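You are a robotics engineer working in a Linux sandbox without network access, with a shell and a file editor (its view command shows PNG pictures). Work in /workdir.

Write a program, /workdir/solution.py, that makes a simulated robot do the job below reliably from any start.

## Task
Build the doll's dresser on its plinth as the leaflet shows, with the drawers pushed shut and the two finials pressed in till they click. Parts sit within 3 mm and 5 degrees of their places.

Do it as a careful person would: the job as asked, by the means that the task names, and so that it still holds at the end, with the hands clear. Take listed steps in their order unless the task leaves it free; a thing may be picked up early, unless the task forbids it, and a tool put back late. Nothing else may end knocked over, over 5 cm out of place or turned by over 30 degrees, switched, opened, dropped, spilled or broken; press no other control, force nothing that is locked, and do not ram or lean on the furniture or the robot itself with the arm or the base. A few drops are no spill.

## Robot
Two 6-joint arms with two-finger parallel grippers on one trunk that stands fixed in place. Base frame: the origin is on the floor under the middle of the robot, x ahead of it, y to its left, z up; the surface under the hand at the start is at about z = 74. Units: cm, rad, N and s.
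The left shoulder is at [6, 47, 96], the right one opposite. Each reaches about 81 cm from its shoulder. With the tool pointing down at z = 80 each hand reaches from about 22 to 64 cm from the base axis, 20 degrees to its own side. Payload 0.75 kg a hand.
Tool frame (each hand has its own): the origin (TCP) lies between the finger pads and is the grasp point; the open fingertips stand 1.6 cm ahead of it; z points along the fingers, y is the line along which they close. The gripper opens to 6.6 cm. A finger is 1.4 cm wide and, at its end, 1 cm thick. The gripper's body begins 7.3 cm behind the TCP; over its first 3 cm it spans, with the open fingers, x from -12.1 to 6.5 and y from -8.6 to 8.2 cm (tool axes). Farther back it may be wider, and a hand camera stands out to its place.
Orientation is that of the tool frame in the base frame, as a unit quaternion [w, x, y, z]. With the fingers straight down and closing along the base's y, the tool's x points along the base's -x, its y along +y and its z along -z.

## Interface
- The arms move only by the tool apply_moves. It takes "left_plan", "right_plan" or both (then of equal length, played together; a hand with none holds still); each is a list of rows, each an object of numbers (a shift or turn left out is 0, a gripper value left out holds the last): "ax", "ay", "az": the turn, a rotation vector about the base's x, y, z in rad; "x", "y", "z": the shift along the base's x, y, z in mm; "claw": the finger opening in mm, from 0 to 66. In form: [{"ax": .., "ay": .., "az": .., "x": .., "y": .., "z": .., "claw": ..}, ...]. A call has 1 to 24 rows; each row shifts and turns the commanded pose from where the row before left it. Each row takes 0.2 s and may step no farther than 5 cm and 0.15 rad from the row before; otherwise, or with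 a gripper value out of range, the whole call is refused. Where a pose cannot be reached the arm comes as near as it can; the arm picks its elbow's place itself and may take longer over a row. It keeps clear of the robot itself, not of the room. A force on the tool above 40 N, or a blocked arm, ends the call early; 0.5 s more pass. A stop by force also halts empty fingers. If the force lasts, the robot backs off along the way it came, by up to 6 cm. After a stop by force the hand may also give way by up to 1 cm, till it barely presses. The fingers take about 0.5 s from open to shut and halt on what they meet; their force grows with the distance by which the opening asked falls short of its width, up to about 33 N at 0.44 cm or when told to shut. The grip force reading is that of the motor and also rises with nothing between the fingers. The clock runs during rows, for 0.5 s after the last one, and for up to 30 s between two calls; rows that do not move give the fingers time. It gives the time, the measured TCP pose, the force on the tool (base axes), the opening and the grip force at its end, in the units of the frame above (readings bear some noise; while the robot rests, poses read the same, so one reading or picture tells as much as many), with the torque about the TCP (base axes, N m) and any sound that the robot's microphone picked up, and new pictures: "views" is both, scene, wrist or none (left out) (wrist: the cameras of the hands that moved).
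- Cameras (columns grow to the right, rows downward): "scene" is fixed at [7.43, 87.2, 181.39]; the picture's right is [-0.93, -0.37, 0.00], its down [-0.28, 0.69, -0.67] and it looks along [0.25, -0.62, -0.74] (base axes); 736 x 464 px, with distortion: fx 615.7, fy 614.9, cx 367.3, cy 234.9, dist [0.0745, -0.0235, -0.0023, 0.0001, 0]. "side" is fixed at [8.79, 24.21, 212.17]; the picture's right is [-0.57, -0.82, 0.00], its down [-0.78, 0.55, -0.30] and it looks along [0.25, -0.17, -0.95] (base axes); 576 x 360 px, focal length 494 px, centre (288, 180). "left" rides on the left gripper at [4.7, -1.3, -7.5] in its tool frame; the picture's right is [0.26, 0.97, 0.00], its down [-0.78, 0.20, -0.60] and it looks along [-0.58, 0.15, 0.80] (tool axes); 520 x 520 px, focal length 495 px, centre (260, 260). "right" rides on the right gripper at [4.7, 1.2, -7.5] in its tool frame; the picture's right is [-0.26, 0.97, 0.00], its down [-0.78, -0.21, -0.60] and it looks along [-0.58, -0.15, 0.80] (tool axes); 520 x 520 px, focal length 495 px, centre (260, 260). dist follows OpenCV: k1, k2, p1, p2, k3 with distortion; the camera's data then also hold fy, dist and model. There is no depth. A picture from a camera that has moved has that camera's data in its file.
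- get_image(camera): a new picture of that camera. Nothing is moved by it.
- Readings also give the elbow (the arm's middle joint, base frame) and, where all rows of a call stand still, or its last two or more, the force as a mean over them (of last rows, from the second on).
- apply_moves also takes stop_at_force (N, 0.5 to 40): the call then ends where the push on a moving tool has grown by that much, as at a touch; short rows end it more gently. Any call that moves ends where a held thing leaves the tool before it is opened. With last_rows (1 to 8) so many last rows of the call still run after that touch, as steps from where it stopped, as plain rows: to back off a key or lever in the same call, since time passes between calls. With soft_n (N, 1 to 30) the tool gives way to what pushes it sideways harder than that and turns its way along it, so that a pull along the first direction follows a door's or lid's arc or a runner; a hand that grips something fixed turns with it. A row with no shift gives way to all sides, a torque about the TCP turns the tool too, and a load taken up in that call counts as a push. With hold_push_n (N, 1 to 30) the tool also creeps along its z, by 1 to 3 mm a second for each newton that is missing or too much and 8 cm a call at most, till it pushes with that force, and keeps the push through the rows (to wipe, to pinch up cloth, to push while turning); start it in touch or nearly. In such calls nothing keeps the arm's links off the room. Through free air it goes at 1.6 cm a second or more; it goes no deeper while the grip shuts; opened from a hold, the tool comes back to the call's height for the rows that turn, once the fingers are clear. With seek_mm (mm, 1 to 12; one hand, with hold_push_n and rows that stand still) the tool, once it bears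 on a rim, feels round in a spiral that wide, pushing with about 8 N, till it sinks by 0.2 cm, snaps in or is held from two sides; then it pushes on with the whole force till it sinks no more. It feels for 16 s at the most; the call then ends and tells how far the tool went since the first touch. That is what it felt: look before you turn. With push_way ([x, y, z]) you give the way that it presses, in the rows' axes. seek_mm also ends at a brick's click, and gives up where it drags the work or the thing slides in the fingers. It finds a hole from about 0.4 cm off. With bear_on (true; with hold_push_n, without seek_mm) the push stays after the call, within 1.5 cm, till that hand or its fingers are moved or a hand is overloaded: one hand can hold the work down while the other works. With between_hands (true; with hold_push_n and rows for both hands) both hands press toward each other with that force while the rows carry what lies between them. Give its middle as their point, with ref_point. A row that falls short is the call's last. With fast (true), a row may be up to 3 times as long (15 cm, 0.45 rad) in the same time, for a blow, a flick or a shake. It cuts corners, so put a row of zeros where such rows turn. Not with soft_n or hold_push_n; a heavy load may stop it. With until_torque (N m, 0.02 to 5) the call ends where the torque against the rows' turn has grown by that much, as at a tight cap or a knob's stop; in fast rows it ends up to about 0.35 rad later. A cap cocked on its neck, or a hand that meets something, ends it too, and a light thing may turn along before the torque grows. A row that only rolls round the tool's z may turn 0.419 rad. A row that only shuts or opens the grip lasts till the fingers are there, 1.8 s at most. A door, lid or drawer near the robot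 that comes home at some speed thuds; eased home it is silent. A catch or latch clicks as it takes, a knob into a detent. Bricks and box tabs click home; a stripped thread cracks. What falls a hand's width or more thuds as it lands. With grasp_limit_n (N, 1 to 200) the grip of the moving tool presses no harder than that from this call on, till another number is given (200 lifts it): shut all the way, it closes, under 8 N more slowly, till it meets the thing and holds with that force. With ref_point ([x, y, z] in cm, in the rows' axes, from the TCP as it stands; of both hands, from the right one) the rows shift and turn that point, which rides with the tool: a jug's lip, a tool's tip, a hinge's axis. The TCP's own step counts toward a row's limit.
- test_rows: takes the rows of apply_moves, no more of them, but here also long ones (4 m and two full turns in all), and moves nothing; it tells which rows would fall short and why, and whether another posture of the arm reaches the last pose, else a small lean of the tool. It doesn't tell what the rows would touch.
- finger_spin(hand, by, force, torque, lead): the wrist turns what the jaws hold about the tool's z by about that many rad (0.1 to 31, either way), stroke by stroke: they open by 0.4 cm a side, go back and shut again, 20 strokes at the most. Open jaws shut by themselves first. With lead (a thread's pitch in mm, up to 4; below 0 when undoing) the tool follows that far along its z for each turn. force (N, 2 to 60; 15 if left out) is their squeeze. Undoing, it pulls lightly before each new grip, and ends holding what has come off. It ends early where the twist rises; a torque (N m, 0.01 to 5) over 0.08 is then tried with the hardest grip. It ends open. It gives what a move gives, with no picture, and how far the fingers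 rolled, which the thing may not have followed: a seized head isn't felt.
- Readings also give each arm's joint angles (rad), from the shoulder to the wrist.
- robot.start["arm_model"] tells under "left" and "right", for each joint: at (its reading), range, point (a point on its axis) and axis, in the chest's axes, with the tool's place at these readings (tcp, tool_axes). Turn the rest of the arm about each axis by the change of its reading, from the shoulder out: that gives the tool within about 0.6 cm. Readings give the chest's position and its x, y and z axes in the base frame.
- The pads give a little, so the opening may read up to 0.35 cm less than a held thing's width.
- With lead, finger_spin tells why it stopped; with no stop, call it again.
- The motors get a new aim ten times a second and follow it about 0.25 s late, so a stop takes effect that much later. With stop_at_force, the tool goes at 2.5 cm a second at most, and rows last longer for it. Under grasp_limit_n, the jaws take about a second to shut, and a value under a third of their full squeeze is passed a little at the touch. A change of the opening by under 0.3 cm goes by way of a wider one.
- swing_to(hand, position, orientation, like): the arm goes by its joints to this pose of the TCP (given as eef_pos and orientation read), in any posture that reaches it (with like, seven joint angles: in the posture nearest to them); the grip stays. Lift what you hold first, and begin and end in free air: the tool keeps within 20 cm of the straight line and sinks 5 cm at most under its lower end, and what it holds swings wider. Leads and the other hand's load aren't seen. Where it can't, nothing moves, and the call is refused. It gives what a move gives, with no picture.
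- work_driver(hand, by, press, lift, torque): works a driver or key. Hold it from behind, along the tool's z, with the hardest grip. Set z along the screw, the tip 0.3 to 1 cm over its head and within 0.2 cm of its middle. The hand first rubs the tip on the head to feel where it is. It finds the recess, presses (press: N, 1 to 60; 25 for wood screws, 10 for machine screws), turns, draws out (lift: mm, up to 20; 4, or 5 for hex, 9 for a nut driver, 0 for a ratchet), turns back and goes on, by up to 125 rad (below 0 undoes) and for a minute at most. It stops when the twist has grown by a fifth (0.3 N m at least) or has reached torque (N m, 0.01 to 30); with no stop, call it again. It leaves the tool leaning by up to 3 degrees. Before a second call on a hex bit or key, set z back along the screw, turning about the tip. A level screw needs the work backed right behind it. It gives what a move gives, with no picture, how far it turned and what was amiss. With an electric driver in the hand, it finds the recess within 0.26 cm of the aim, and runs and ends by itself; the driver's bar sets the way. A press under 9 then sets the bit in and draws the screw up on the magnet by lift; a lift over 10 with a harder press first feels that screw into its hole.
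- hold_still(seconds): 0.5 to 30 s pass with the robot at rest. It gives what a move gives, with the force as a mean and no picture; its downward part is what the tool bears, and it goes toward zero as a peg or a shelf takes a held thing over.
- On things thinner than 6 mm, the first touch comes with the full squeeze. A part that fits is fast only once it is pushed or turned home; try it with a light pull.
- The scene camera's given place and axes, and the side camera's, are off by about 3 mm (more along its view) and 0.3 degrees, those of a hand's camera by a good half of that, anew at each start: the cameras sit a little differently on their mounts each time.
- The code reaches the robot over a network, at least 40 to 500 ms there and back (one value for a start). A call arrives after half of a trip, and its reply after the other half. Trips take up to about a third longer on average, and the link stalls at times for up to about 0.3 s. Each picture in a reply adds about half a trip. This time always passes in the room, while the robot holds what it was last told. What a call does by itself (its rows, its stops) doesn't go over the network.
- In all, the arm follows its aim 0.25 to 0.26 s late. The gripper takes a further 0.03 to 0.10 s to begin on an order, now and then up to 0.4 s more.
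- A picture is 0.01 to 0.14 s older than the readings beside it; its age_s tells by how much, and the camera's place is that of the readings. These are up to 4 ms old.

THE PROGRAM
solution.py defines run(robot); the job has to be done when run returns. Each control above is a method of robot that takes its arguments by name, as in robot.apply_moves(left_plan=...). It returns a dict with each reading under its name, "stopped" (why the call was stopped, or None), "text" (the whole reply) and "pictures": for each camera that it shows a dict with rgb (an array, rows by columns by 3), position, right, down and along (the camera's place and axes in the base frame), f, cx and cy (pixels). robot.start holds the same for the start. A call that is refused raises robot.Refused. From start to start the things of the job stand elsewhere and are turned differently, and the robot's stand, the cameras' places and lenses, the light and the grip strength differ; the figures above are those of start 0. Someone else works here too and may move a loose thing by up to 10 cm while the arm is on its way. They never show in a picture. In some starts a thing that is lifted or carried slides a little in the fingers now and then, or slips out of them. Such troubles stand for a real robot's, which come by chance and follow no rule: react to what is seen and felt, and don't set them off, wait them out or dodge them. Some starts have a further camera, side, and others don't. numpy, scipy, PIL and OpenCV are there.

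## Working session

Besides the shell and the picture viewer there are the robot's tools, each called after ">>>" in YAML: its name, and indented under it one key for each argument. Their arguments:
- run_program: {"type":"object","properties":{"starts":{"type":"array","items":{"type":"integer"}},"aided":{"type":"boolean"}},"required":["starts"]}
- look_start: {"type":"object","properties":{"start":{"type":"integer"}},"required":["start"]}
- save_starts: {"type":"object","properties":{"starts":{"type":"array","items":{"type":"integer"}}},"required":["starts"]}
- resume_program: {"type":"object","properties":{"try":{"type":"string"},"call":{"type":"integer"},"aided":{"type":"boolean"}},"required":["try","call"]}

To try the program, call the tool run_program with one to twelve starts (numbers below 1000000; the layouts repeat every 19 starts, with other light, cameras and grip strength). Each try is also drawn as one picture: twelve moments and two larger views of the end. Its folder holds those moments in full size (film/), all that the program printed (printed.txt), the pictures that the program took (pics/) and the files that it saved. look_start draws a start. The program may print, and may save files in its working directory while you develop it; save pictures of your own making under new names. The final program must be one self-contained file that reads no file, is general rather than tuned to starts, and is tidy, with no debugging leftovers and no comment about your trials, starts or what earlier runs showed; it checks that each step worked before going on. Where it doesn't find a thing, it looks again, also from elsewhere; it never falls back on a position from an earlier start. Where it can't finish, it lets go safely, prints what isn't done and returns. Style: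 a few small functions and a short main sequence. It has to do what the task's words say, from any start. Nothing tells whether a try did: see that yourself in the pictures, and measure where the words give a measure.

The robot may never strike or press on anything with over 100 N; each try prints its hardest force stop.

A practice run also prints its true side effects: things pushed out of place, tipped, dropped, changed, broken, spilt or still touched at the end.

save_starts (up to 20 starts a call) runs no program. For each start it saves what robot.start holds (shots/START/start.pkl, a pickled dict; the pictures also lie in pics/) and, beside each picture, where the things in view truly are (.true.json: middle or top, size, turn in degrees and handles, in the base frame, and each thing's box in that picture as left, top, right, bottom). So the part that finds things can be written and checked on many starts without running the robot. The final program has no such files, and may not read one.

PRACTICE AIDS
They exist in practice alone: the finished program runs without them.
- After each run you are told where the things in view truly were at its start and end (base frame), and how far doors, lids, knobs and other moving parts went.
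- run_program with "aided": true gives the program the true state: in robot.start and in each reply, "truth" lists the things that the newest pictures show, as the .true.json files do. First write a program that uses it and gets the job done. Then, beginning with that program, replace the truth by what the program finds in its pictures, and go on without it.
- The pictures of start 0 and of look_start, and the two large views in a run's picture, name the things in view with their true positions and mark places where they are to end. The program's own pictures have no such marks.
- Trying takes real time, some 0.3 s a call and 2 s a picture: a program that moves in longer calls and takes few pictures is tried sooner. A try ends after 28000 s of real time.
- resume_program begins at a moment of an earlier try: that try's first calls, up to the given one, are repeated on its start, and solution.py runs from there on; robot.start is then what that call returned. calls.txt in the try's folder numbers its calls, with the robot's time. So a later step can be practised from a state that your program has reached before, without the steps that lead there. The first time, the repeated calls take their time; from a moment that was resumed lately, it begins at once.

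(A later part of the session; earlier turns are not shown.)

```bash
cd /workdir && cat src/h_plan.py
```

```text
# ---------------------------------------------------------------- choosing grips

# Where a part may be pinched: the axis of closing, the width, the places, and what such a grip costs.
PINCHES = {
    "cupboard side": [(Y, .6, itertools.product((-1.4, 0, 1.2), [0], (-2, -1, 1.3, 2.6)), 0),
                      (X, 4.5, itertools.product([0], (-.3, 0, .3), (-1.5, 1.5)), 2)],
    "rack side": [(Y, .6, itertools.product((-.4, .4), [0], (-2.5, .15, 2.6, 3.3)), 0),
                  (X, 2.4, itertools.product([0], (-.3, 0, .3), (-2.5, .15, 2.8)), 2)],
    "drawer shelf": [(X, 4.5, itertools.product([0], (-5.1, -3.2, -2, -1.5, 1.5, 2, 3.2, 5.1), (0, .3)), 0)],
    "worktop": [(X, 5.8, itertools.product([0], range(-6, 7, 2), (-.15, .2)), 0)],
    "cornice": [(X, 3.7, itertools.product([0], range(-6, 7, 2), (-.15, .15)), 0)],
    "plate shelf": [(X, 2.4, itertools.product([0], (-5, 0, 5), (-.3, 0, .3)), 0),
                    (Z, .6, itertools.product([-.65], (-3, -1.5, 0, 1.5, 3), [0]), 0)],
    "back panel": [(X, .5, [*itertools.product([0], (-3.5, 0, 3.5), (-6.5, 6.5)), *itertools.product([0], (-3.5, 3.5), (-3, 3))], 0)],
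    "red drawer": [(Y, 5.5, itertools.product((-1.2, -.6, .6), [0], (-.3, .5)), 0),
                   (X, 4.5, itertools.product([.65], (-1.9, 1.9), (-.3, .5)), .5)],
    "finial": [(Y, 1.4, [(0, 0, .45)], 0)],
}
PINCHES = {name: [(axis, width, list(spots), cost) for axis, width, spots, cost in ways] for name, ways in PINCHES.items()}
PINCHES["blue drawer"] = PINCHES["red drawer"]
PAD = np.array([.33, 0, 1.2])
BACK_OFF, PUT_DOWN_COST, HANDOVER_COST = 3.5, 3, 3

Grips = collections.namedtuple("Grips", "tool width cost")
Berth = collections.namedtuple("Berth", "pose way length")
Leg = collections.namedtuple("Leg", "arm tool width")
Plan = collections.namedtuple("Plan", "cost part leg then")


def clear_of(width):
    return np.minimum(width + 1, OPEN)


def spins(name):
    """The turns about its own axis that leave a part looking the same."""
    return turn(Z, np.arange(0, 360, 20 if name == "finial" else 360))


def skew(name, tool):
    """The turn that would lay the fingers flat on a part, for poses of the tool in the part's frame."""
    return np.cross(tool[..., :3, 1], np.round(tool[..., :3, 1])) * (name != "finial")


@functools.cache
def grips_for(name, askew):
    """The tool's poses in the part's frame at which the fingers can pinch it, squarely or also askew."""
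    found, leans = [], [(np.eye(3), 0)]
    if askew and name == "back panel":
        leans += [(rotation(axis, angle), 3) for axis in (Y, Z) for angle in (-.13, .13)]
    elif askew:
        leans += [(rotation(Z, angle), 2 + 10 * abs(angle)) for angle in (-.3, -.2, -.1, .1, .2, .3)]
    for axis, width, spots, cost in PINCHES[name]:
        for spot, side, angle, (lean, more) in itertools.product(spots, (1, -1), np.radians(range(0, 360, 6)), leans):
            along = rotation(axis, angle) @ np.roll(axis, 1)
            T = pose(spot, lean @ np.c_[np.cross(side * axis, along), side * axis, along]) @ shift(*-PAD)
            found.append((T, width, cost + more + .06 * norm(spot)))
    tool, width, cost = map(np.array, zip(*found))
    in_tool = place(inv(tool), SHAPES[name].points)
    depth = np.where(abs(in_tool[..., 0]) < 2, -in_tool[..., 2], 0).max(1).clip(0)
    return Grips(tool[depth < 4.5], width[depth < 4.5], (cost + .1 * depth)[depth < 4.5])


def grips_and_start(cell, part, berth, askew):
    """The grips on a part, and what each costs each arm to begin with; a held part has its present grip alone."""
    grips, turns = grips_for(part.name, askew), spins(part.name)
    if part.holder:
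        grips = Grips(*[np.concatenate([column, [now]]) for column, now in zip(grips, (inv(part.pose), part.width, 0))])
    present = np.tile(np.arange(len(grips.tool)) == len(grips.tool) - 1, len(turns))
    grips = Grips((turns[:, None] @ grips.tool).reshape(-1, 4, 4), *np.tile(grips[1:], len(turns)))
    if part.holder:
        return grips, {arm: np.where(present & (arm is part.holder), 0, np.inf) for arm in cell.arms}
    return grips, {arm: berth_costs(arm, part.name, berth, grips, cell.obstacles(but=part)) for arm in cell.arms}


def however_spun(part, costs):
    count = len(spins(part.name))
    return {arm: np.tile(cost.reshape(count, -1).min(0), count) for arm, cost in costs.items()}


def berth_costs(arm, name, berth, grips, things=None, among=True, opening=OPEN):
    """What each grip costs for taking a part from a berth or bringing it there; without things, by reach alone."""
    cost, tried = np.full(len(grips.tool), np.inf), np.flatnonzero(np.broadcast_to(among, len(grips.tool)))
    tried = tried[np.isfinite(strain(arm.solve(berth.pose @ grips.tool[tried])))]
    at, width = berth.pose @ grips.tool[tried], grips.width[tried]
    visits = [(at @ shift(z=-BACK_OFF), np.maximum(opening, clear_of(width))), (at @ shift(z=-1.5), clear_of(width)), (at, clear_of(width))]
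    visits += [(shift(*-berth.way * berth.length * share) @ at, width) for share in (.3, .6, 1)]
    q = arm.solve(np.array([T for T, _ in visits]))
    looking_up = np.maximum((at @ arm.camera.pose)[:, 2, 2] + .4, 0)
    cost[tried] = strain(q).max(0) + looking_up + np.where(np.ptp(np.nan_to_num(q), axis=0).max(1) < 1.5, 0, np.inf)
    for k in (2, 0, 5, 1, 3, 4) if things else ():
        left = np.isfinite(cost[tried])
        gaps = room_for_arm(arm, q[k, left], visits[k][1][left], things + [Thing(name, berth.pose)] * (k < 3))
        cost[tried[left]] += tightness(gaps) / 3
    return cost


def free_berths(cell, part, liking):
    """Places on the mat where the part could be laid down, at the three spots with most room and liking."""
    spots = np.array([(x, y, 1) for x in range(-17, 6) for y in range(-31, 32)], float)
    things, berths = cell.obstacles(but=part), []
    holders = SHAPES["mat"].boxes[1:]
    space = norm(np.maximum(abs(spots[:, None] - holders.mean(2)) - np.ptp(holders, axis=2) / 2, 0), axis=2).min(1)
    merit = np.minimum(space, room(spots[:, None], 0, things[2:], 7)) + liking(spots)
    for _ in range(3):
        spot = spots[merit.argmax()]
        merit[norm(spots - spot, axis=1) < 6] = -np.inf
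        for T in resting_poses(part.shape, 30):
            T = shift(*spot[:2]) @ T
            points = place(T, part.shape.points)
            if on_mat(points, -.5) and room(np.maximum(points, (-np.inf, -np.inf, .6))[None], 0, things)[0] > .5:
                berths.append(Berth(T, -Z, 2.5))
    return berths


def handover_costs(giver, taker, grips, given, taken):
    """What it costs for the two hands to hold the part at once, for each pair of grips."""
    balls = [hand_balls(arm, grips.tool[which], clear_of(grips.width[which])) for arm, which in ((giver, given), (taker, taken))]
    facing = grips.tool[given, :3, 2] @ grips.tool[taken, :3, 2].T
    return HANDOVER_COST + tightness(ball_gaps(*balls), 1.2, 3.5) + np.where(facing < .5, abs(facing + .2), np.inf)


def one_more_leg(cell, part, grips, to_go, so_far, berths):
    """The cost to the goal of each arm and grip, if the part is regripped once more, and how that is done."""
    costs = {arm: np.full(len(grips.tool), np.inf) for arm in cell.arms}
    how = {arm: np.full(len(grips.tool), None) for arm in cell.arms}

    def offer(arm, cost, ways):
        for index in np.flatnonzero(cost + grips.cost < costs[arm]):
            costs[arm][index], how[arm][index] = cost[index] + grips.cost[index], ways(index)

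    for giver in cell.arms:
        taker, given = cell.other(giver), np.flatnonzero(np.isfinite(so_far[giver]))
        taken = np.argsort(to_go[taker])[:min(400, np.isfinite(to_go[taker]).sum())]
        if len(given) and len(taken) and part.name != "finial":
            pairs = np.full((len(grips.tool), len(taken)), np.inf)
            for some in np.array_split(given, len(given) // 100 + 1):
                pairs[some] = handover_costs(giver, taker, grips, some, taken) + to_go[taker][taken]
            best = taken[pairs.argmin(1)]
            offer(giver, pairs.min(1), lambda index: Leg(taker, grips.tool[best[index]], grips.width[best[index]]))

    def by_way_of(berth, things):
        downward = (berth.pose @ grips.tool)[:, 2, 2] < -.3
        onward = min((berth_costs(arm, part.name, berth, grips, things, downward & np.isfinite(to_go[arm])) + to_go[arm]).min()
                     for arm in cell.arms)
        return {arm: PUT_DOWN_COST + onward + berth_costs(
            arm, part.name, berth, grips, things, downward & np.isfinite(so_far[arm] + onward)) for arm in cell.arms}

    hopes = [min((cost + so_far[arm]).min() for arm, cost in by_way_of(berth, None).items()) for berth in berths]
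    for k in np.argsort(hopes)[:min(12, np.isfinite(hopes).sum())]:
        for arm, cost in by_way_of(berths[k], cell.obstacles(but=part)).items():
            offer(arm, cost, lambda index: berths[k])
    return costs, how


def way_up(part):
    return Berth(part.where, -Z, max(2.2, 3.5 - place(part.where, part.shape.starts)[:, 2].min()))


def way_out(part, step):
    """The berth in which a part lies: it comes out of the dresser as it went in, and else upward."""
    offset = part.where[:3, 3] - step.goal[:3, 3]
    if norm(np.cross(offset, step.way)) < .8 and -offset @ step.way < step.gates[0]:
        return Berth(part.where, step.way, step.gates[0] + 1 + offset @ step.way)
    return way_up(part)


def plan(cell, part, step, askew=False):
    """The cheapest way of a part to its goal: the grip to begin with, and what to do with it:
    a Leg to hand it over to, a Berth to lay it in, or None to fit it in."""
    grips, so_far = grips_and_start(cell, part, way_out(part, step), askew)
    grips = grips._replace(cost=grips.cost + cell.setbacks * dice.random(len(grips.cost)))
    goal = Berth(shift(*-step.way * step.short) @ step.goal, step.way, step.gates[0] + 1.2 - step.short)
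    off_line = norm(np.cross(place(grips.tool, PAD[None])[:, 0], step.way), axis=1)
    on_edges = (norm(skew(part.name, grips.tool), axis=1) > .06) & (grips.width > 2)
    unsteady = grips.cost + .2 * off_line + 8 * on_edges
    to_go = {arm: unsteady + berth_costs(arm, part.name, goal, grips, cell.obstacles(but=part), opening=0)
             for arm in cell.arms}
    how, options = {arm: np.full(len(grips.tool), None) for arm in cell.arms}, []
    for legs in (1, 2, 3):
        for arm, cost in (to_go if part.holder else however_spun(part, to_go)).items():
            k = (so_far[arm] + cost).argmin()
            options.append(Plan(so_far[arm][k] + cost[k], part, Leg(arm, grips.tool[k], grips.width[k]), how[arm][k]))
        best = min(options, key=lambda option: option.cost)
        if best.cost < 3.5 * legs + 1 or legs == 3:
            return best
        if legs == 1:
            later = however_spun(part, to_go)
            berths = free_berths(cell, part, lambda at: -.15 * np.max([norm(at - arm.base[:3, 3], axis=1) for arm in cell.arms], 0))
        else:
            anyhow = {arm: np.zeros(len(grips.tool)) for arm in cell.arms}
            later = however_spun(part, one_more_leg(cell, part, grips, later, anyhow, berths)[0])
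        to_go, how = one_more_leg(cell, part, grips, later, so_far, berths)


def plan_aside(cell, part):
    """The cheapest way to be rid of a part: laid down, upright if it can be, away from here and from the
    dresser's front, or else let go as it hangs from the fingers, just over the mat."""
    grips, so_far = grips_and_start(cell, part, way_up(part), False)
    berths = free_berths(cell, part, lambda at: np.minimum(abs(at[:, 1]), norm(at - part.where[:3, 3], axis=1)).clip(0, 16) / 2)
    choices = [(4 * (berth.pose[2, 2] < .9), berth) for berth in berths]
    for berth in berths[::3] if part.holder else ():
        axes = (turn(Z, dice.uniform(0, 360)) @ turn(Y, 180) @ part.pose)[:3, :3]
        choices.append((20, berth._replace(pose=pose((*berth.pose[:2, 3], .6 - (part.shape.starts @ axes[2]).min()), axes))))
    options = [Plan(np.inf, part, None, None)]
    for (more, berth), arm in itertools.product(choices, cell.arms):
        cost = more + so_far[arm] + grips.cost + berth_costs(
            arm, part.name, berth, grips, cell.obstacles(but=part), np.isfinite(so_far[arm]))
        options.append(Plan(cost.min(), part, Leg(arm, grips.tool[cost.argmin()], grips.width[cost.argmin()]), berth))
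    return min(options, key=lambda option: option.cost)


def in_the_way(cell, parts, step):
    """A loose thing on the mat without which one of these parts could be brought to its goal."""
    known = cell.parts
    lying = [thing for thing in known if thing.doubt is ON_MAT and thing not in parts]
    for thing in sorted(lying, key=lambda thing: norm(thing.where[:2, 3] - (-8, 0))):
        cell.parts = [part for part in known if part is not thing]
        cost = min(plan(cell, part, step).cost for part in parts)
        cell.parts = known
        if np.isfinite(cost):
            return thing
```

```bash
cd /workdir && cat src/i_skills.py src/j_main.py
```

```text
# ---------------------------------------------------------------- looking for parts

LOOKOUTS = [(-7, 22), (-7, -24), (-9, 3), (-7, -8), (4, 20), (4, -20), (-18, 26), (-18, -26), (-18, 0), (6, 0),
            (-4, 38), (-4, -38)]
FROM_ABOVE, FROM_ASIDE = np.array([-.5, -.3, 1]), np.array([-1, -.4, .5])


def check(cell, *arms):
    """Looks; a part that has gone from its place on the mat is sought in the same pictures."""
    cell.look(*arms)
    cell.seek([part for part in cell.parts if part.missed and part.doubt is ON_MAT])


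def look_down_on(cell, x, y):
    """Looks at a place of the mat with the nearer of the free hands."""
    arm = min(cell.arms, key=lambda arm: abs(arm.base[1, 3] - y) + 100 * bool(cell.load(arm)))
    posture = viewpoint(cell, arm, np.array([x, y, 0.]), FROM_ABOVE * (1, arm.sign, 1), (34, 40))
    go_to_work(cell, arm, [arm.tool(posture)], OPEN)
    check(cell, arm)
    if not arm.calibrated:
        cell.calibrate(*cell.views)
    cell.search(*cell.views)


def survey(cell):
    """Looks over the mat, place by place, till all parts are known and both cameras are calibrated."""
    for x, y in LOOKOUTS:
        if cell.lost or not all(arm.calibrated for arm in cell.arms):
            look_down_on(cell, x, y)


def go_watched(cell, arm, poses, point, opening=None):
    """Takes an arm to the first of its working poses, and the other hand's camera to where it sees a point."""
    watcher, postures = cell.other(arm), arm.solve(np.array(poses))
    if not np.isfinite(postures).all():
        raise Mishap(f"that is out of the {arm.name} arm's reach")

    def watch():
        side, beside = FROM_ASIDE * (1, watcher.sign, 1), arm_balls(arm, [*postures[::-1], arm.angles], OPEN)
        travel(cell, watcher, viewpoint(cell, watcher, point, side, (20, 24, 29, 35), beside), OPEN)

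    try:
        watch()
        travel(cell, arm, postures[0], opening)
    except Mishap:
        travel(cell, watcher, RESTING)
        travel(cell, arm, postures[0], opening)
        with contextlib.suppress(Mishap):
            watch()


def refind(cell, part, guesses):
    """Tries other poses for a part whose edges fit the last pictures poorly; tells whether it is seen then."""
    if not part.clearly_seen:
        rivals = [Thing(part.name, T, 4 * part.doubt, part.holder) for T in [part.pose, *guesses]]
        for best in cell.fitting(cell.views, rivals, but=part)[:1]:
            if best.fits_better_than(part):
                part.pose, part.edges_found, part.edges_in_view = best.pose, best.edges_found, best.edges_in_view
    return part.seen


def check_hold(cell, part, *arms):
    """Finds how a part sits in the fingers, by these arms' cameras or both; tells how far it has slid."""
    check(cell, *arms or cell.arms)
    slides = [shift(x, 0, z) for x, z in ((.6, 0), (-.6, 0), (0, .6), (0, 1.2), (.6, .8), (-.6, .8))]
    swings = [turn(Y, side * angle) for angle in (10, 20, 35, 50, 70, 90) for side in (1, -1)]
    askew = part.home[:3, :3] @ skew(part.name, inv(part.home))
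    squarings = [moved(np.eye(4), np.r_[0, 0, 0, -share * askew]) for share in (.5, 1) if part.doubt is ASKEW]
    guesses = [shift(*PAD) @ slip @ shift(*-PAD) @ part.home for slip in squarings + slides + swings]
    if not refind(cell, part, guesses):
        raise Mishap(f"the {part.name} is not to be seen in the {part.holder.name} hand")
    slip, part.home = norm(part.from_home() * (1, 1, 1, 4, 4, 4)), part.pose
    return slip


def view_dresser(cell):
    """Looks at the dresser from its front with each free hand."""
    free = [arm for arm in cell.arms if not cell.load(arm)]
    middle = Z * max(part.goal[2, 3] for part in cell.parts if part.goal is not None) / 2
    for arm in free:
        other, side = cell.other(arm), FROM_ASIDE * (1, 1.5 * arm.sign, 1)
        beside = arm_balls(other, other.angles, OPEN)
        travel(cell, arm, viewpoint(cell, arm, middle, side, (27, 31, 35), beside), OPEN)
    check(cell, *free)


# ---------------------------------------------------------------- handling

def take(cell, part, leg, then=()):
    """Closes a hand on a part, where it lies or where the other hand holds it."""
    arm, planned, name = leg.arm, part.where, part.name

    def tool(before):
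        return part.where @ leg.tool @ shift(z=-before)

    go_to_work(cell, arm, [tool(BACK_OFF), tool(0), *then], OPEN)
    for _ in range(3):
        if part.holder:
            check_hold(cell, part)
        else:
            check(cell, arm)
            cell.seek([part] if part in cell.parts and not part.seen else [])
        if part not in cell.parts or part.name != name or norm(step_to(planned, part.where) * (1, 1, 1, 6, 6, 6)) > 2:
            raise Mishap(f"the {name} is not where it was")
        if norm(step_to(arm.where, tool(BACK_OFF))[:3]) < 1:
            break
        arm.go(tool(BACK_OFF))
    arm.run_up(tool(1.5), tool(0)[:3, 2], .17 - .3 * norm(skew(name, leg.tool)), clear_of(leg.width))
    arm.slide(tool(0))
    if norm(step_to(arm.where, tool(0))[:3]) > .45:
        raise Mishap(f"the fingers do not get round the {name}")
    arm.grip(0)
    if not leg.width - .4 < arm.opening < leg.width + .7:
        raise Mishap(f"the fingers closed to {arm.opening} cm on the {name}")


def back_off(arm, width):
    arm.grip(clear_of(width))
    arm.slide(arm.where @ shift(z=-1.2))
    arm.go(arm.where @ shift(z=1.2 - BACK_OFF))


def hold(part, leg):
    part.expect(inv(leg.tool), ASKEW if norm(skew(part.name, leg.tool)) > .06 else GRIPPED, leg.arm)
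    part.width = leg.width


def pick_up(cell, part, leg, berth):
    lift = shift(*-berth.way * berth.length)
    take(cell, part, leg, [lift @ part.where @ leg.tool])
    hold(part, leg)
    leg.arm.slide(lift @ leg.arm.where)
    if part.doubt is ASKEW:
        check_hold(cell, part, leg.arm)


def let_go(part):
    arm = part.holder
    part.expect(part.where, LET_GO)
    back_off(arm, part.width)


def meeting(cell, part, leg):
    """The holder's joint angles at which the other hand can best take the part over."""
    giver, count = part.holder, 6000
    tools = np.array([inv(part.pose), leg.tool])
    middle = np.mean([arm.base[:3, 3] for arm in cell.arms], 0)
    at = np.c_[dice.uniform(-17, -8, count), middle[1] + dice.uniform(-8, 8, count), dice.uniform(9, 20, count)]
    poses = pose(at, Rotation.random(count, random_state=dice).as_matrix()) @ shift(*-tools[:, :3, 3].mean(0))
    visits = [(arm, arm.solve(poses @ tool @ shift(z=-back))) for arm, tool in zip((giver, leg.arm), tools) for back in (0, BACK_OFF)]
    cost = sum(strain(q) + .05 * np.square(np.nan_to_num(q[:, 3])) for _, q in visits) + at[:, 2] / 10
    cost += sum(np.maximum((poses @ tool @ arm.camera.pose)[:, 2, 2] + .4, 0) for arm, tool in zip((giver, leg.arm), tools))
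    best = np.argsort(cost)[:min(200, np.isfinite(cost).sum())]
    if len(best):
        gaps = [room_for_arm(arm, q[best], OPEN, cell.obstacles()) for arm, q in visits]
        gaps.append(room(place(poses[best], part.shape.points), 0, cell.obstacles()))
        gaps.append(.8 + ball_gaps(arm_balls(giver, visits[0][1][best], clear_of(part.width)),
                                   arm_balls(leg.arm, visits[2][1][best], clear_of(leg.width))).diagonal())
        cost = cost[best] + tightness(np.min(gaps, 0), 1.8, 3)
        if np.isfinite(cost).any():
            return visits[0][1][best[cost.argmin()]]
    raise Mishap(f"the hands cannot meet with the {part.name}")


def hand_over(cell, part, leg):
    giver, width = part.holder, part.width
    go_to_work(cell, giver, [giver.tool(meeting(cell, part, leg))])
    check_hold(cell, part, giver)
    take(cell, part, leg)
    hold(part, leg)
    back_off(giver, width)


def lay_down(cell, part, berth):
    arm = part.holder

    def tool(above):
        return shift(z=above) @ berth.pose @ inv(part.pose)

    go_to_work(cell, arm, [tool(berth.length), tool(0) @ shift(z=-BACK_OFF), tool(0)])
    if check_hold(cell, part, arm) > 1:
        raise Mishap(f"the {part.name} has shifted in the fingers")
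    arm.go(tool(.5))
    arm.slide(tool(-.15))
    let_go(part)
    part.expect(pose((*part.pose[:2, 3], berth.pose[2, 3]), berth.pose[:3, :3]), ON_MAT)


# ---------------------------------------------------------------- joining

HIGH = .09  # A part that is slid in is aimed so much too high, since one that bears down on its mates tips them.
FINIAL_FORCES = (3, 6, 9, 13, 18)


def mates(cell, step):
    return [part for part in cell.parts if part.name == step.mates and part.goal is not None]


def joints(cell, step):
    """For each mate of a step, the point where the part will touch it, and how far that lies off its place."""
    for mate in mates(cell, step):
        point = np.clip(place(inv(mate.goal), step.goal[:3, 3]), mate.shape.low, mate.shape.high)
        yield place(mate.goal, point), place(mate.pose, point) - place(mate.goal, point)


def target(cell, step):
    """The step's goal, shifted as the parts are that it meets."""
    return shift(*np.mean([off for _, off in joints(cell, step)], 0)) @ step.goal


def still_to_go(cell, part, step):
    """How far the part is from home along its way, at the joint where it is farthest."""
    return max((point + off - place(part.where @ inv(step.goal), point)) @ step.way for point, off in joints(cell, step))


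def in_line(cell, part, step):
    """Whether a part lies in its joints, be it not yet home."""
    step_left = step_to(part.where, target(cell, step))
    askew = norm(np.cross(part.where[:3, 2], Z)) if part.name == "finial" else norm(step_left[3:])
    return (norm(np.cross(step_left[:3], step.way)) < .3 and askew < .09
            and -.3 < still_to_go(cell, part, step) < step.gates[-1] - .2)


def found_in_joints(cell, part, step):
    """Seeks a part in the last pictures along the line on which it goes in."""
    return refind(cell, part, [shift(*-step.way * back) @ step.goal for back in (0, .4, .8, 1.3, 1.8)])


def watch_joint(cell, part, step):
    """Looks at a held part and at its mates, which one that is slid in may have tipped back."""
    for mate in mates(cell, step):
        mate.pose = mate.home
    if check_hold(cell, part) > .7:
        raise Mishap(f"the {part.name} has shifted in the fingers")
    for mate in mates(cell, step) if step.way[0] else ():
        heel = mate.goal @ shift(mate.shape.high[0], 0, mate.shape.low[2] + .9)
        refind(cell, mate, [heel @ turn(Y, angle) @ inv(heel) @ mate.goal for angle in (3, 6, 10, 15)])
    if all(mate.missed for mate in mates(cell, step)):
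        raise Mishap(f"the {step.mates} is not in its place")
    return still_to_go(cell, part, step)


def fit_in(cell, part, step):
    """Leads a held part through its gates, while the other hand's camera watches too."""
    arm, aside = part.holder, 0 * Z

    def tool(before):
        return shift(*HIGH * step.way[0] * Z + aside - step.way * before) @ target(cell, step) @ inv(part.pose)

    poses = [tool(step.gates[0] + 1.2), tool(step.short) @ shift(z=-BACK_OFF), tool(step.short)]
    mouth = step.goal[:3, 3] + step.way * ((part.shape.starts @ step.way).max() - step.gates[0])
    go_watched(cell, arm, poses, mouth)
    left = watch_joint(cell, part, step)
    for gate in step.gates:
        for attempt in itertools.count():
            if left < gate - .25:
                break
            if attempt:
                arm.slide(shift(*-step.way * (gate + .6 - step_to(part.where, step.goal)[:3] @ step.way)) @ arm.where)
                aside = np.cross(dice.normal(0, .025 * min(attempt, 3), 3), step.way)
                watch_joint(cell, part, step)
            if attempt == 7:
                raise Mishap(f"the {part.name} does not go in")
            arm.run_up(tool(gate + .35), step.way, .07)
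            arm.slide(tool(gate - .45), min(step.force, 1.5) * step.way)
            left = watch_joint(cell, part, step)
    for force in FINIAL_FORCES if part.name == "finial" else [step.force]:
        if "click" in arm.slide(tool(step.short), force * step.way)["text"]:
            break
    if watch_joint(cell, part, step) > step.short + .7:
        raise Mishap(f"the {part.name} sticks")
    let_go(part)


@functools.cache
def pokes():
    """Poses of a shut hand whose fingertips are at the origin and point more or less along z."""
    return np.array([turn(Z, bearing) @ turn(Y, tilt) @ turn(Z, roll - bearing) @ shift(-.33, 0, -1.7)
                     for tilt in (0, 15, 30, 45) for bearing in range(0, 360, 45 if tilt else 360) for roll in range(0, 360, 30)])


def press(cell, part, step, force):
    """Pushes a part home with shut fingers."""
    facing = turn(Y, 90 if step.way[0] else 180) @ pokes()

    def tool(part_at, before):
        return shift(*place(part_at, step.spot) - before * step.way) @ facing

    options = []
    for arm in cell.arms:
        start, end = arm.solve(tool(part.where, 1.5)), arm.solve(tool(step.goal, .5))
        cost = strain(start) + strain(end) + 3 - 3 * facing[:, :3, 2] @ step.way + .5 * abs(np.nan_to_num(start) - arm.angles).sum(1)
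        fine = np.isfinite(cost)
        cost[fine] += tightness(room_for_arm(arm, start[fine], .6, cell.obstacles()), .3, 1.2)
        cost[fine] += tightness(room_for_arm(arm, end[fine], .6, cell.obstacles(but=part) + [Thing(part.name, step.goal)]), .2, .5)
        options.append((cost.min(), arm, cost.argmin()))
    cost, arm, choice = min(options, key=lambda option: option[0])
    if not np.isfinite(cost):
        raise Mishap(f"no fingertip gets at the {part.name}")
    facing = facing[choice]
    go_watched(cell, arm, [tool(part.where, 1.5), tool(step.goal, 0)], place(part.where, step.spot), 0)
    check(cell, *cell.arms)
    arm.run_up(tool(part.where, .5), step.way, .12)
    arm.slide(tool(target(cell, step), -.1), force * step.way)
    arm.slide(tool(part.where, 1.5))
    part.pose = step.goal
# ---------------------------------------------------------------- the job

ATTEMPTS, ROUNDS = 8, 60


def loose(cell, name):
    return [part for part in cell.parts if part.name == name and part.goal is None]


def choose(cell, step):
    """The best plan for one of the loose parts of the step's kind, or else for a thing in its way."""
    parts = cell.held or loose(cell, step.name)
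    if not parts:
        raise Mishap(f"no {step.name} is to be seen")
    for askew in (False, True):
        options = [plan(cell, part, step, askew) if part.name == step.name else plan_aside(cell, part) for part in parts]
        best = min(options, key=lambda option: option.cost)
        if not np.isfinite(best.cost) and not askew and (hindrance := in_the_way(cell, parts, step)):
            best = plan_aside(cell, parts[0] if cell.held else hindrance)
        if np.isfinite(best.cost):
            return best
    raise Mishap(f"the {step.name} cannot be brought to its place as it lies")


def bring(cell, step):
    """Takes a loose part of the step's kind to its place, regripping it on the way as needed."""
    for _ in range(12):
        if not cell.held:
            survey(cell)
        _, part, leg, then = choose(cell, step)
        if not part.holder:
            pick_up(cell, part, leg, way_out(part, step))
            continue
        hold(part, leg)
        if then is None:
            fit_in(cell, part, step)
            return part
        (hand_over if isinstance(then, Leg) else lay_down)(cell, part, then)
    raise Mishap(f"the {step.name} gets no nearer")


def seat(cell, part, step):
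    """Looks whether a part that was let go in its joints is home, and pushes it there if it isn't."""
    for attempt in range(5):
        part.home = shift(*step.way * (step_to(step.goal, part.pose)[:3] @ step.way)) @ step.goal
        part.doubt = IN_PLACE + spread(*.25 * step.way, 0, 0, 0)
        part.pose = part.home if part.name == "finial" else part.pose
        check(cell, *cell.arms)
        if not part.clearly_seen:
            view_dresser(cell)
            if not found_in_joints(cell, part, step):
                part.expect(part.pose, ASKEW)
                cell.seek([] if refind(cell, part, []) else [part])
        if part not in cell.parts or not in_line(cell, part, step):
            raise Mishap(f"the {part.name} is not in its joints")
        if still_to_go(cell, part, step) < .15:
            part.home = part.goal = step.goal
            part.doubt = IN_PLACE
            return
        part.home = part.pose
        press(cell, part, step, step.force + attempt * max(step.force / 2, .4))
    raise Mishap(f"the {part.name} does not go home")


def inspect(cell):
    """Looks the dresser over; a part that has come out of its place counts as loose again."""
    view_dresser(cell)
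    built = [(step, cell.built(step)) for step in STEPS if cell.built(step)]
    for step, part in built:
        if found_in_joints(cell, part, step) and step_to(part.where, step.goal)[:3] @ step.way > .25:
            part.expect(part.pose, LET_GO)
            part.goal = None
    cell.seek([part for _, part in built if part.missed])


def recover(cell, step):
    """Gets the hands clear of what they touch after a mishap, and makes sure of what they hold."""
    for arm in cell.arms:
        if not cell.load(arm) and room_for_arm(arm, arm.angles[None], arm.opening, cell.obstacles() + cell.held) < .8:
            back_off(arm, arm.opening)
    for part in cell.held:
        if norm(part.where[:3, 3] - step.goal[:3, 3]) < step.gates[0] + 1:
            berth = way_out(part, step)
            part.holder.slide(shift(*-berth.way * berth.length) @ part.holder.where)
        try:
            check_hold(cell, part)
        except Mishap:
            cell.seek([part])
    for arm in cell.arms if cell.setbacks > 1 else ():
        if not cell.load(arm):
            travel(cell, arm, RESTING)


def advance(cell):
    """Does the first step of the leaflet that is still open."""
    if cell.setbacks:
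        recover(cell, cell.open_steps[0])
    if any(part.missed and part.goal is not None for part in cell.parts):
        inspect(cell)
    step = cell.open_steps[0]
    started = [part for part in loose(cell, step.name) if not part.holder and in_line(cell, part, step)]
    seat(cell, started[0] if started else bring(cell, step), step)


def set_up(robot):
    """Finds the kit by the first camera that shows it, or gives None."""
    cameras = [name for name in ("scene", "side", "left", "right") if name in robot.start["pictures"]]
    for name in 2 * cameras:
        kit = find_kit(robot.get_image(camera=name)["pictures"][name])
        if kit is not None:
            return Cell(robot, kit)


def stand_clear(cell):
    """Lays down what is still held, and takes both hands away."""
    for _ in range(3):
        with contextlib.suppress(Mishap, cell.robot.Refused):
            if cell.open_steps:
                recover(cell, cell.open_steps[0])
            for aside in [plan_aside(cell, part) for part in cell.held]:
                if aside.then:
                    lay_down(cell, aside.part, aside.then)
            for arm in cell.arms:
                travel(cell, arm, RESTING)
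            return


def build(cell):
    for _ in range(ROUNDS):
        try:
            if cell.open_steps:
                advance(cell)
            if not cell.open_steps:
                inspect(cell)
            cell.setbacks = 0
        except (Mishap, cell.robot.Refused) as trouble:
            print(f"Trying again: {trouble}.")
            cell.setbacks += 1
        if cell.setbacks == ATTEMPTS or not (cell.setbacks or cell.open_steps):
            return


def run(robot):
    cell = set_up(robot)
    if cell is None:
        print("Nothing is done: the kit is not to be seen.")
        return
    build(cell)
    stand_clear(cell)
    left = ", ".join(step.name for step in cell.open_steps)
    print(f"Not done: {left}." if left else "The dresser is built.")
```

```bash
cd /workdir && cat dev/log.py dev/few.py build.py ed.py lib.py show.py tmp/multi.py lg.sh brief.sh resume.py; ls dev runs
```

```text
import pickle, time, traceback, zlib, base64
np.set_printoptions(linewidth=220, suppress=True, precision=2)
DEV = dict(calls=0, looks=0, t=0, moves=[], truth=[])


class Spy:
    def __init__(self, robot):
        self.r, self.start, self.Refused = robot, robot.start, robot.Refused

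    def __getattr__(self, name):
        if name.startswith('__') or name == 'r': raise AttributeError(name)
        def call(**k):
            reply = getattr(self.r, name)(**k)
            DEV['calls'] += 1
            DEV['t'] = reply.get('t', DEV['t'])
            if reply.get('truth'): DEV['truth'] = reply['truth']
            if name != 'get_image':
                extra = [l for l in reply['text'].splitlines() if not l.startswith(('left', 'right', 'chest', 't:'))]
                if extra or reply['stopped']: say('   !!', name, reply['stopped'], extra, {k: v for k, v in reply.items() if 'force' in k or 'sound' in k} if reply['stopped'] else '')
            return reply
        return call


LOG = []


def say(*a):
    line = ' '.join(map(str, (f"[{DEV['calls']} {DEV['t']:.0f}s]", *a)))
    LOG.append(line)
    with open('log.txt', 'a') as f: f.write(line + '\n')


_print = print
def print(*a, **k):
    say('PRINT', *a)
    DEV.setdefault('printed', []).append(' '.join(map(str, a)))


def fmt(v):
    v = np.asarray(v)
    return ' '.join(f'{x * 10:+.1f}' for x in v[:3]) + ('|' + ' '.join(f'{np.degrees(x):+.1f}' for x in v[3:]) if len(v) > 3 else '')


def state_of(cell):
    robot = cell.robot
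    cell.robot = None
    for a in cell.arms: a.robot = None
    ids = {id(b): i for i, b in enumerate(cell.arms)}
    def thing(t): return {k: (ids[id(v)] if k == 'holder' and v is not None else v) for k, v in t.__dict__.items()}
    out = {k: ([thing(t) for t in v] if k in ('parts', 'fixtures', 'keep_off') else v) for k, v in cell.__dict__.items() if k not in ('arms', 'views')}
    out['arms'] = [{k: (thing(v) if k == 'camera' else v) for k, v in a.__dict__.items()} for a in cell.arms]
    out = pickle.dumps(out)
    cell.robot = robot
    for a in cell.arms: a.robot = robot
    return out


def cell_of(data, robot):
    d = pickle.loads(data)
    cell = Cell.__new__(Cell)
    arms = [Arm.__new__(Arm) for _ in range(2)]
    def thing(k):
        t = Thing(k['name'], k['pose']); t.__dict__.update(k)
        if t.holder is not None: t.holder = arms[t.holder]
        for D in (ON_MAT, IN_PLACE, IN_HOLDER, LET_GO, GRIPPED, ASKEW):
            if t.doubt is not None and np.array_equal(D, t.doubt): t.doubt = D
        return t
    for a, k in zip(arms, d['arms']):
        a.__dict__.update(k); a.camera = thing(k['camera']); a.robot = robot
    cell.__dict__.update({k: ([thing(t) for t in v] if k in ('parts', 'fixtures', 'keep_off') else v) for k, v in d.items()})
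    cell.arms, cell.robot, cell.setbacks, cell.views = arms, robot, d.get('setbacks', 0), []
    return cell


def true_pose(cell, part):
    names = {'worktop': 'dresser worktop', 'red drawer': 'red doll drawer', 'blue drawer': 'blue doll drawer'}
    c = [t for t in DEV['truth'] if t['name'] == names.get(part.name, part.name)]
    if not c: return ''
    kit = cell.arms[0].kit[:3, 3]
    o = np.array([54 + 5 * round((kit[0] - 54) / 5), 7.5 + 5 * round((kit[1] - 7.5) / 5), 76.5])
    t = min(c, key=lambda t: norm(np.array(t['centre']) - o - part.where[:3, 3]))
    return f" true-est {fmt(np.array(t['centre']) - o - part.where[:3, 3])} yaw {t['yaw'] + 90:.0f} tilt {t['tilt']}"


_look, _photo, _send, _follow = Cell.look, Cell.photo, Arm.send, Arm.follow


def look(cell, *arms):
    before, tools, poses = state_of(cell), [a.where for a in arms], {id(p): p.pose for p in cell.parts}
    t0 = time.process_time()
    _look(cell, *arms)
    views = cell.views
    DEV['looks'] += 1
    pickle.dump(dict(truth=DEV['truth'], calls=DEV['calls'], before=before, after=state_of(cell), arms=[a.name for a in arms], f=[v.f for v in views],
                     jpg=[cv2.imencode('.jpg', v.rgb, [cv2.IMWRITE_JPEG_QUALITY, 95, cv2.IMWRITE_JPEG_SAMPLING_FACTOR, cv2.IMWRITE_JPEG_SAMPLING_FACTOR_444])[1] for v in views]), open(f"look{DEV['looks']:03d}.pkl", 'wb'))
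    everything = cell.parts + cell.fixtures
    say(f" look{DEV['looks']}", *[f'{a.name[0]} {fmt(step_to(T, a.where))}' for a, T in zip(arms, tools)],
        f"all {sum(p.edges_found for p in everything):.0f}/{sum(p.edges_in_view for p in everything):.0f}",
        *[f'MISSED {p.name} {p.edges_found:.0f}/{p.edges_in_view:.0f}' for p in cell.parts if p.missed])
    p = DEV.get('part')
    if p in cell.parts:
        step = DEV.get('step')
        togo = f" togo {still_to_go(cell, p, step):.2f} off {fmt(step_to(target(cell, step), p.where))}" if step and mates(cell, step) and norm(p.where[:3, 3] - step.goal[:3, 3]) < step.gates[0] + 2 else f" at {p.where[:3, 3]} {np.degrees(step_to(np.eye(4), p.where)[3:]).round(1)}"
        say(f"     {p.name} {p.edges_found:.0f}/{p.edges_in_view:.0f}{togo} changed {fmt(step_to(poses[id(p)], p.pose))}" + true_pose(cell, p))
        for m in cell.parts:
            if m.goal is not None and norm(m.from_home() * (1, 1, 1, 6, 6, 6)) > .17: say(f"        mate {m.name} {m.goal[:3, 3]} {m.edges_found:.0f}/{m.edges_in_view:.0f} off {fmt(m.from_home())}" + true_pose(cell, m))
    DEV['moves'].append(('look', [(a.name, a.reading, a.error, a.doubt) for a in arms]))


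def follow(arm, path, force=None, opening=None, **k):
    start, trim = arm.angles, arm.trim
    reply = _follow(arm, path, force, opening, **k)
    DEV['moves'].append(('move', arm.name, start, np.array(path), arm.order, arm.reading, arm.error, force, trim, DEV.get('phase'), reply[arm.name + '_ft_force']))
    if DEV.get('loud', 1) and DEV.get('phase') != 'travel':
        say(f"       {arm.name[0]} move {fmt(step_to(arm.tool(start), arm.tool(path[-1]))[:3])} miss {fmt(step_to(arm.tool(path[-1]), arm.where))} F {reply[arm.name + '_ft_force']} open {arm.opening}/{reply[arm.name + '_grip_force']}", '' if force is None or not force.any() else f'push {norm(force)}')
    return reply


Cell.look, Arm.follow = look, follow


def traced(name, show=lambda *a, **k: ''):
    inner = globals()[name]
    def outer(*a, **k):
        phase, DEV['phase'] = DEV.get('phase'), name
        for x in a:
            if isinstance(x, Thing): DEV['part'] = x
        if show: say(name, show(*a, **k))
        try:
            return inner(*a, **k)
        except Mishap as e:
            say('   MISHAP in', name, e)
            raise
        finally:
            DEV['phase'] = phase
    globals()[name] = outer


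def leg_text(leg):
    return f"{leg.arm.name} w{leg.width} at {place(leg.tool, PAD).round(1)} z{leg.tool[:3, 2].round(2)} cam{leg.tool[:3, 0].round(1)}"


traced('travel', None)
traced('take', lambda c, p, l, *_: f'{p.name} at {p.where[:3, 3]} {leg_text(l)}')
traced('fit_in', lambda c, p, s: f'{p.name} to {s.goal[:3, 3]}')
traced('hand_over')
traced('lay_down', lambda c, p, b: f'{b.pose[:3, 3]} {b.pose[:3, :3].round(1).tolist()}')
traced('let_go')
traced('look_down_on', lambda c, x, y: f'{x} {y}')
traced('press', lambda c, p, s, f: f'{p.name} {f}')
traced('seat')
traced('recover')
traced('inspect')
traced('view_dresser')
traced('stand_clear')
_advance, _refind, _search = advance, refind, Cell.search


def advance(cell):
    step = cell.open_steps[0]
    index = [s is step for s in STEPS].index(True)
    if index != DEV.get('index'):
        pickle.dump(dict(state=state_of(cell), calls=DEV['calls'], index=index), open(f'state{index:02d}.pkl', 'wb'))
        say(f'=== STEP {index} {step.name}')
    DEV['step'], DEV['index'] = step, index
    try:
        return _advance(cell)
    finally:
        pickle.dump(DEV['moves'], open('moves.pkl', 'wb'))


def refind(cell, part, guesses):
    before = part.pose, part.edges_found, part.edges_in_view
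    seen = _refind(cell, part, guesses)
    if part.pose is not before[0]: say(f'     REFOUND {part.name} {before[1]:.0f}/{before[2]:.0f} -> {part.edges_found:.0f}/{part.edges_in_view:.0f} by {fmt(step_to(before[0], part.pose))}' + true_pose(cell, part))
    return seen


def search(cell, view):
    lost, old = cell.lost, list(cell.parts)
    _search(cell, view)
    if lost: say('     search', lost, '->', [f'{p.name} {p.where[:3, 3]} {np.degrees(step_to(np.eye(4), p.where)[3:]).round()}{true_pose(cell, p)}' for p in cell.parts if p not in old])


Cell.search = search
_run = run


def run(robot):
    t0 = time.time()
    try:
        globals().get('dev_run', _run)(Spy(robot))
    except Exception:
        print(traceback.format_exc()[-900:])
    pickle.dump(DEV['moves'], open('moves.pkl', 'wb'))
    say('real', round(time.time() - t0), 'cpu', round(time.process_time()))
    _print(LOG[-1], 'step', DEV.get('index'), '|', ' | '.join(DEV.get('printed', []))[-500:])
ATTEMPTS = 4
"""build.py [dev-file ...]: concatenates src/*.py (and dev files) into solution.py"""
import glob,sys
def source(extra=()):
    parts=[open(f).read().strip('\n') for f in sorted(glob.glob('/workdir/src/*.py'))+list(extra)]
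    return '\n\n\n'.join(parts)+'\n'
if __name__=='__main__':
    s=source(sys.argv[1:]); open('/workdir/solution.py','w').write(s); print(len(s.splitlines()),'lines')
def sub(f,a,b,n=1):
    f='/workdir/'+f; s=open(f).read(); assert s.count(a)>=1,(f,a); open(f,'w').write(s.replace(a,b) if n==0 else s.replace(a,b,n))
import build as _b
open('/workdir/tmp/_lib.py','w').write(_b.source())
exec(compile(_b.source(),'/workdir/tmp/_lib.py','exec'))
from tools import load,truth,save,sheet,hcat,up
import pickle,time,sys
np.set_printoptions(linewidth=200,suppress=True,precision=2)
OFF={0:(0,0),8:(0,0),11:(0,0),1:(-5,0),3:(0,5),15:(0,5),17:(0,5),4:(-5,10),6:(5,10),7:(0,-5),16:(0,-5),18:(5,0)}
def origin(s):
    o=OFF.get(s%19,(-5,-5)); return np.array([54+o[0],7.5+o[1],76.5])
class Fake:
    class Refused(Exception): pass
    def __init__(s,start): s.start=start
def overlay(view,things,k=2,rot=True):
    e=visible_edges(view,things); t,w=match(view,things,e,3); at=view.project(edge_points(things,e))
    im=cv2.resize(view.rgb,None,fx=k,fy=k,interpolation=cv2.INTER_CUBIC)
    for u,o,w in zip(at,norm(t-at,axis=1),w):
        cv2.circle(im,tuple(np.round(((u+.5)*k-.5)*8).astype(int).tolist()),8 if k>1 else 5,(0,255,255) if o<1 and w>.05 else (255,0,255),-1,cv2.LINE_AA,3)
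    h=cv2.resize(draw(view,things).hidden.astype(np.uint8),None,fx=k,fy=k,interpolation=cv2.INTER_NEAREST)
    cv2.drawContours(im,cv2.findContours(h,cv2.RETR_LIST,cv2.CHAIN_APPROX_NONE)[0],-1,(255,128,0),1)
    return np.rot90(im,2) if rot else im
"""show.py RUN n1 n2 ... : overlays of looks (after fit); -b before; -r raw"""
from lib import *
import glob
exec(open('/workdir/dev/log.py').read().split('_look, _photo')[0])
print=_print
def rundir(r): return sorted(glob.glob(f'/workdir/runs/{r}*'))[0]
def getlook(run,n,key='after'):
    d=pickle.load(open(f'{rundir(run)}/look{n:03d}.pkl','rb')); c=cell_of(d[key],None)
    arms=[a for name in d['arms'] for a in c.arms if a.name==name]
    views=[View(dict(rgb=cv2.imdecode(j,1),f=f,cx=260,cy=260),a.camera) for j,f,a in zip(d['jpg'],d['f'],arms)]
    c.views=views
    return c,views
def getstate(run,i): return cell_of(pickle.load(open(f'{rundir(run)}/state{i:02d}.pkl','rb'))['state'],None)
if __name__=='__main__':
    a=sys.argv[2:]; ns=[int(x) for x in a if x[0]!='-']; ims=[];lab=[]; k=2 if '-2' in a else 1
    for n in ns:
        c,views=getlook(sys.argv[1],n,'before' if '-b' in a else 'after')
        for v in views:
            ims.append(np.rot90(up(v.rgb,k),2) if '-r' in a else overlay(v,c.scenery(),k)); lab.append(f'{n}{v.camera.holder.name[0]}')
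    sheet('a',ims,min(len(ims),3 if k==1 else 2),lab)
"""multi.py [-r] run:call ...   (call numbers of looks; run = start number of batch B)"""
import sys,re; sys.path.insert(0,'/workdir')
from show import *
ims=[];lab=[]; k=2 if '-2' in sys.argv else 1
for a in [x for x in sys.argv[1:] if x[0]!='-']:
    run,call=a.split(':'); which=call.lstrip('0123456789'); call=call.rstrip('lr')
    n=int(re.search(rf'\[{call} \d+s\]  look(\d+)',open(rundir(run)+'/log.txt').read()).group(1))
    c,views=getlook(run,n)
    for v in views:
        if which and v.camera.holder.name[0]!=which: continue
        ims.append(np.rot90(up(v.rgb,k),2) if '-r' in sys.argv else overlay(v,c.scenery(),k)); lab.append(f'{run[-2:]}:{n}{v.camera.holder.name[0]}')
sheet('a',ims,min(len(ims),3 if k==1 else 2),lab)
#!/bin/bash
# lg.sh RUN_START fromstep [lines] [width]
awk -v s="=== STEP $2 " 'index($0,s){f=1} f' runs/$1*/log.txt | head -${3:-60} | cut -c1-${4:-190} | sed -E 's/ +/ /g'
#!/bin/bash
# brief.sh RUN fromstep tostep [lines] [regex]
awk -v s="=== STEP $2 " -v e="=== STEP $3 " 'index($0,s){f=1} index($0,e){f=0} f' runs/$1*/log.txt | grep -E "${5:-take|togo|mate |MISHAP|let_go|press|REFOUND|!!|lay_down|hand_over|view_d|search}" | head -${4:-30} | sed -E 's/ +/ /g; s/changed [^t]*//; s/drawer shelf/ds/; s/cupboard side/cs/; s/plate shelf/ps/; s/rack side/rs/; s/^\[([0-9]+) [0-9]+s\]/\1/; s/true-est/T/; s/; the commanded.*//' | cut -c1-${W:-125}
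"""resume.py RUN:INDEX [RUN:INDEX ...] [steps=a,b,c] : builds a solution that goes on from saved states"""
import sys,glob,pickle,base64,zlib,os
states={}; steps=None; extra=[]
for a in sys.argv[1:]:
    if a.startswith('steps='): steps=eval(a[6:]+','); continue
    if a.endswith('.py'): extra.append(a); continue
    r,i=a.split(':'); d=sorted(glob.glob(f'runs/{r}*'))[0]
    st=pickle.load(open(f'{d}/state{int(i):02d}.pkl','rb'))
    print(os.path.basename(d),'call',st['calls'])
    states[a]=(st['calls'],st['index'],base64.b64encode(zlib.compress(st['state'])).decode())
open('dev/x.py','w').write(f'''STATES = {states!r}
def dev_run(robot):
    options = [(cell_of(zlib.decompress(base64.b64decode(data)), robot), calls, index) for calls, index, data in STATES.values()]
    cell, DEV['calls'], index = min(options, key=lambda o: sum(norm(a.reading - np.delete(robot.start[a.name + '_joint angles'], 2)) for a in o[0].arms))
    if 'dev_go' in globals(): return dev_go(cell, index)
    if {steps!r}: STEPS[:] = STEPS[:index] + [STEPS[k] for k in {steps!r}]
    build(cell)
    stand_clear(cell)
    print('left', [step.name for step in cell.open_steps])
''')
os.system('python3 build.py dev/log.py dev/x.py '+' '.join(extra))
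dev:
e1.py
few.py
log.py
x.py

runs:
002_start1
003_start1
004_start14
004_start4
005_start4
006_start0
007_start1
007_start2
007_start3
008_start0
008_start2
008_start4
008_start7
009_start0
009_start1
009_start2
009_start3
009_start4
009_start7
010_start0
010_start2
010_start4
010_start7
011_start2
011_start4
012_start19
012_start20
012_start21
012_start22
012_start23
012_start24
012_start25
012_start26
012_start28
012_start34
012_start35
012_start37
fake0_start0
fake3_start3
fake4_start4
fake6_start6
```

```bash
cd /workdir && for s in 19 20 21 22 23 24 25 26 28 34 35 37; do echo "## $s: $(grep -E '=== STEP|PRINT' runs/012_start$s/log.txt | sed -E 's/^\[([0-9]+) [0-9]+s\] //; s/=== STEP ([0-9]+).*/\1/; s/PRINT Trying again: the /[/; s/PRINT Trying again: /[/; s/PRINT Not done.*/END/; s/\.$/]/' | cut -c1-70 | tr '\n' ' ')"; done
```

```text
## 19: 0 1 2 3 4 5 6 7 [red drawer is not where it was] [red drawer is not to be seen in the left hand] 8 9 10 11 12 13 [rack side is not in its place] 14 15 [finial is not where it was] [finial is not where it was] [no finial is to be seen] [no finial is to be seen] END 
## 20: 0 1 2 3 4 5 6 7 8 9 10 11 12 13 14 15 [finial is not where it was] [finial is not where it was] [no finial is to be seen] [no finial is to be seen] END 
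## 21: 0 1 2 3 4 5 6 7 8 9 10 [rack side is not to be seen in the left hand] [rack side is not to be seen in the left hand] [rack side has shifted in the fingers] 11 [no rack side is to be seen] [no rack side is to be seen] [no rack side is to be seen] [no rack side is to be seen] END 
## 22: 0 1 2 3 [left arm stopped: out of reach] [left arm stopped: out of reach] [left arm stopped: out of reach] [left arm stopped: out of reach] END 
## 23: 0 1 2 3 [drawer shelf does not go in] [drawer shelf does not go in] [cupboard side is not in its place] [cupboard side cannot be brought to its place as it lies] END 
## 24: 0 1 2 3 4 5 6 [left arm stopped: stopped in row 7 (left hand): the held thing left t [fingers do not get round the red drawer] [red drawer is not where it was] [left arm stopped: stopped in row 7 (left hand): the force on the tool END 
## 25: 0 1 2 3 [drawer shelf is not to be seen in the left hand] [left arm stopped: stopped in row 5 (left hand): the held thing left t [drawer shelf cannot be brought to its place as it lies] [drawer shelf cannot be brought to its place as it lies] END 
## 26: 0 1 2 3 [cupboard side is not in its place] [drawer shelf does not go in] [cupboard side cannot be brought to its place as it lies] 1 [cupboard side cannot be brought to its place as it lies] END 
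## 28: 0 1 2 3 4 5 6 7 8 9 10 11 12 13 [plate shelf is not to be seen in the left hand] 14 [cornice is not to be seen in the right hand] 15 [finial is not where it was] [finial is not to be seen in the right hand] [finial has shifted in the fingers] [cornice is not in its place] END 
## 34: 0 1 2 3 4 [left arm stopped: stopped in row 19 (left hand): the arm was blocked; [left arm stopped: stopped in row 17 (left hand): the held thing left  3 [no cupboard side is to be seen] 0 [no cupboard side is to be seen] END 
## 35: 0 [left arm cannot go straight there] 1 [cupboard side is not to be seen in the left hand] 2 3 [fingers do not get round the drawer shelf] [fingers do not get round the drawer shelf] 4 5 6 7 [red drawer is not to be seen in the left hand] [no red drawer is to be seen] [no red drawer is to be seen] [no red drawer is to be seen] END 
## 37: 0 1 2 3 [cupboard side is not in its place] [cupboard side is not in its place] [cupboard side is not where it was] 0 [no cupboard side is to be seen] [no cupboard side is to be seen] END 
```

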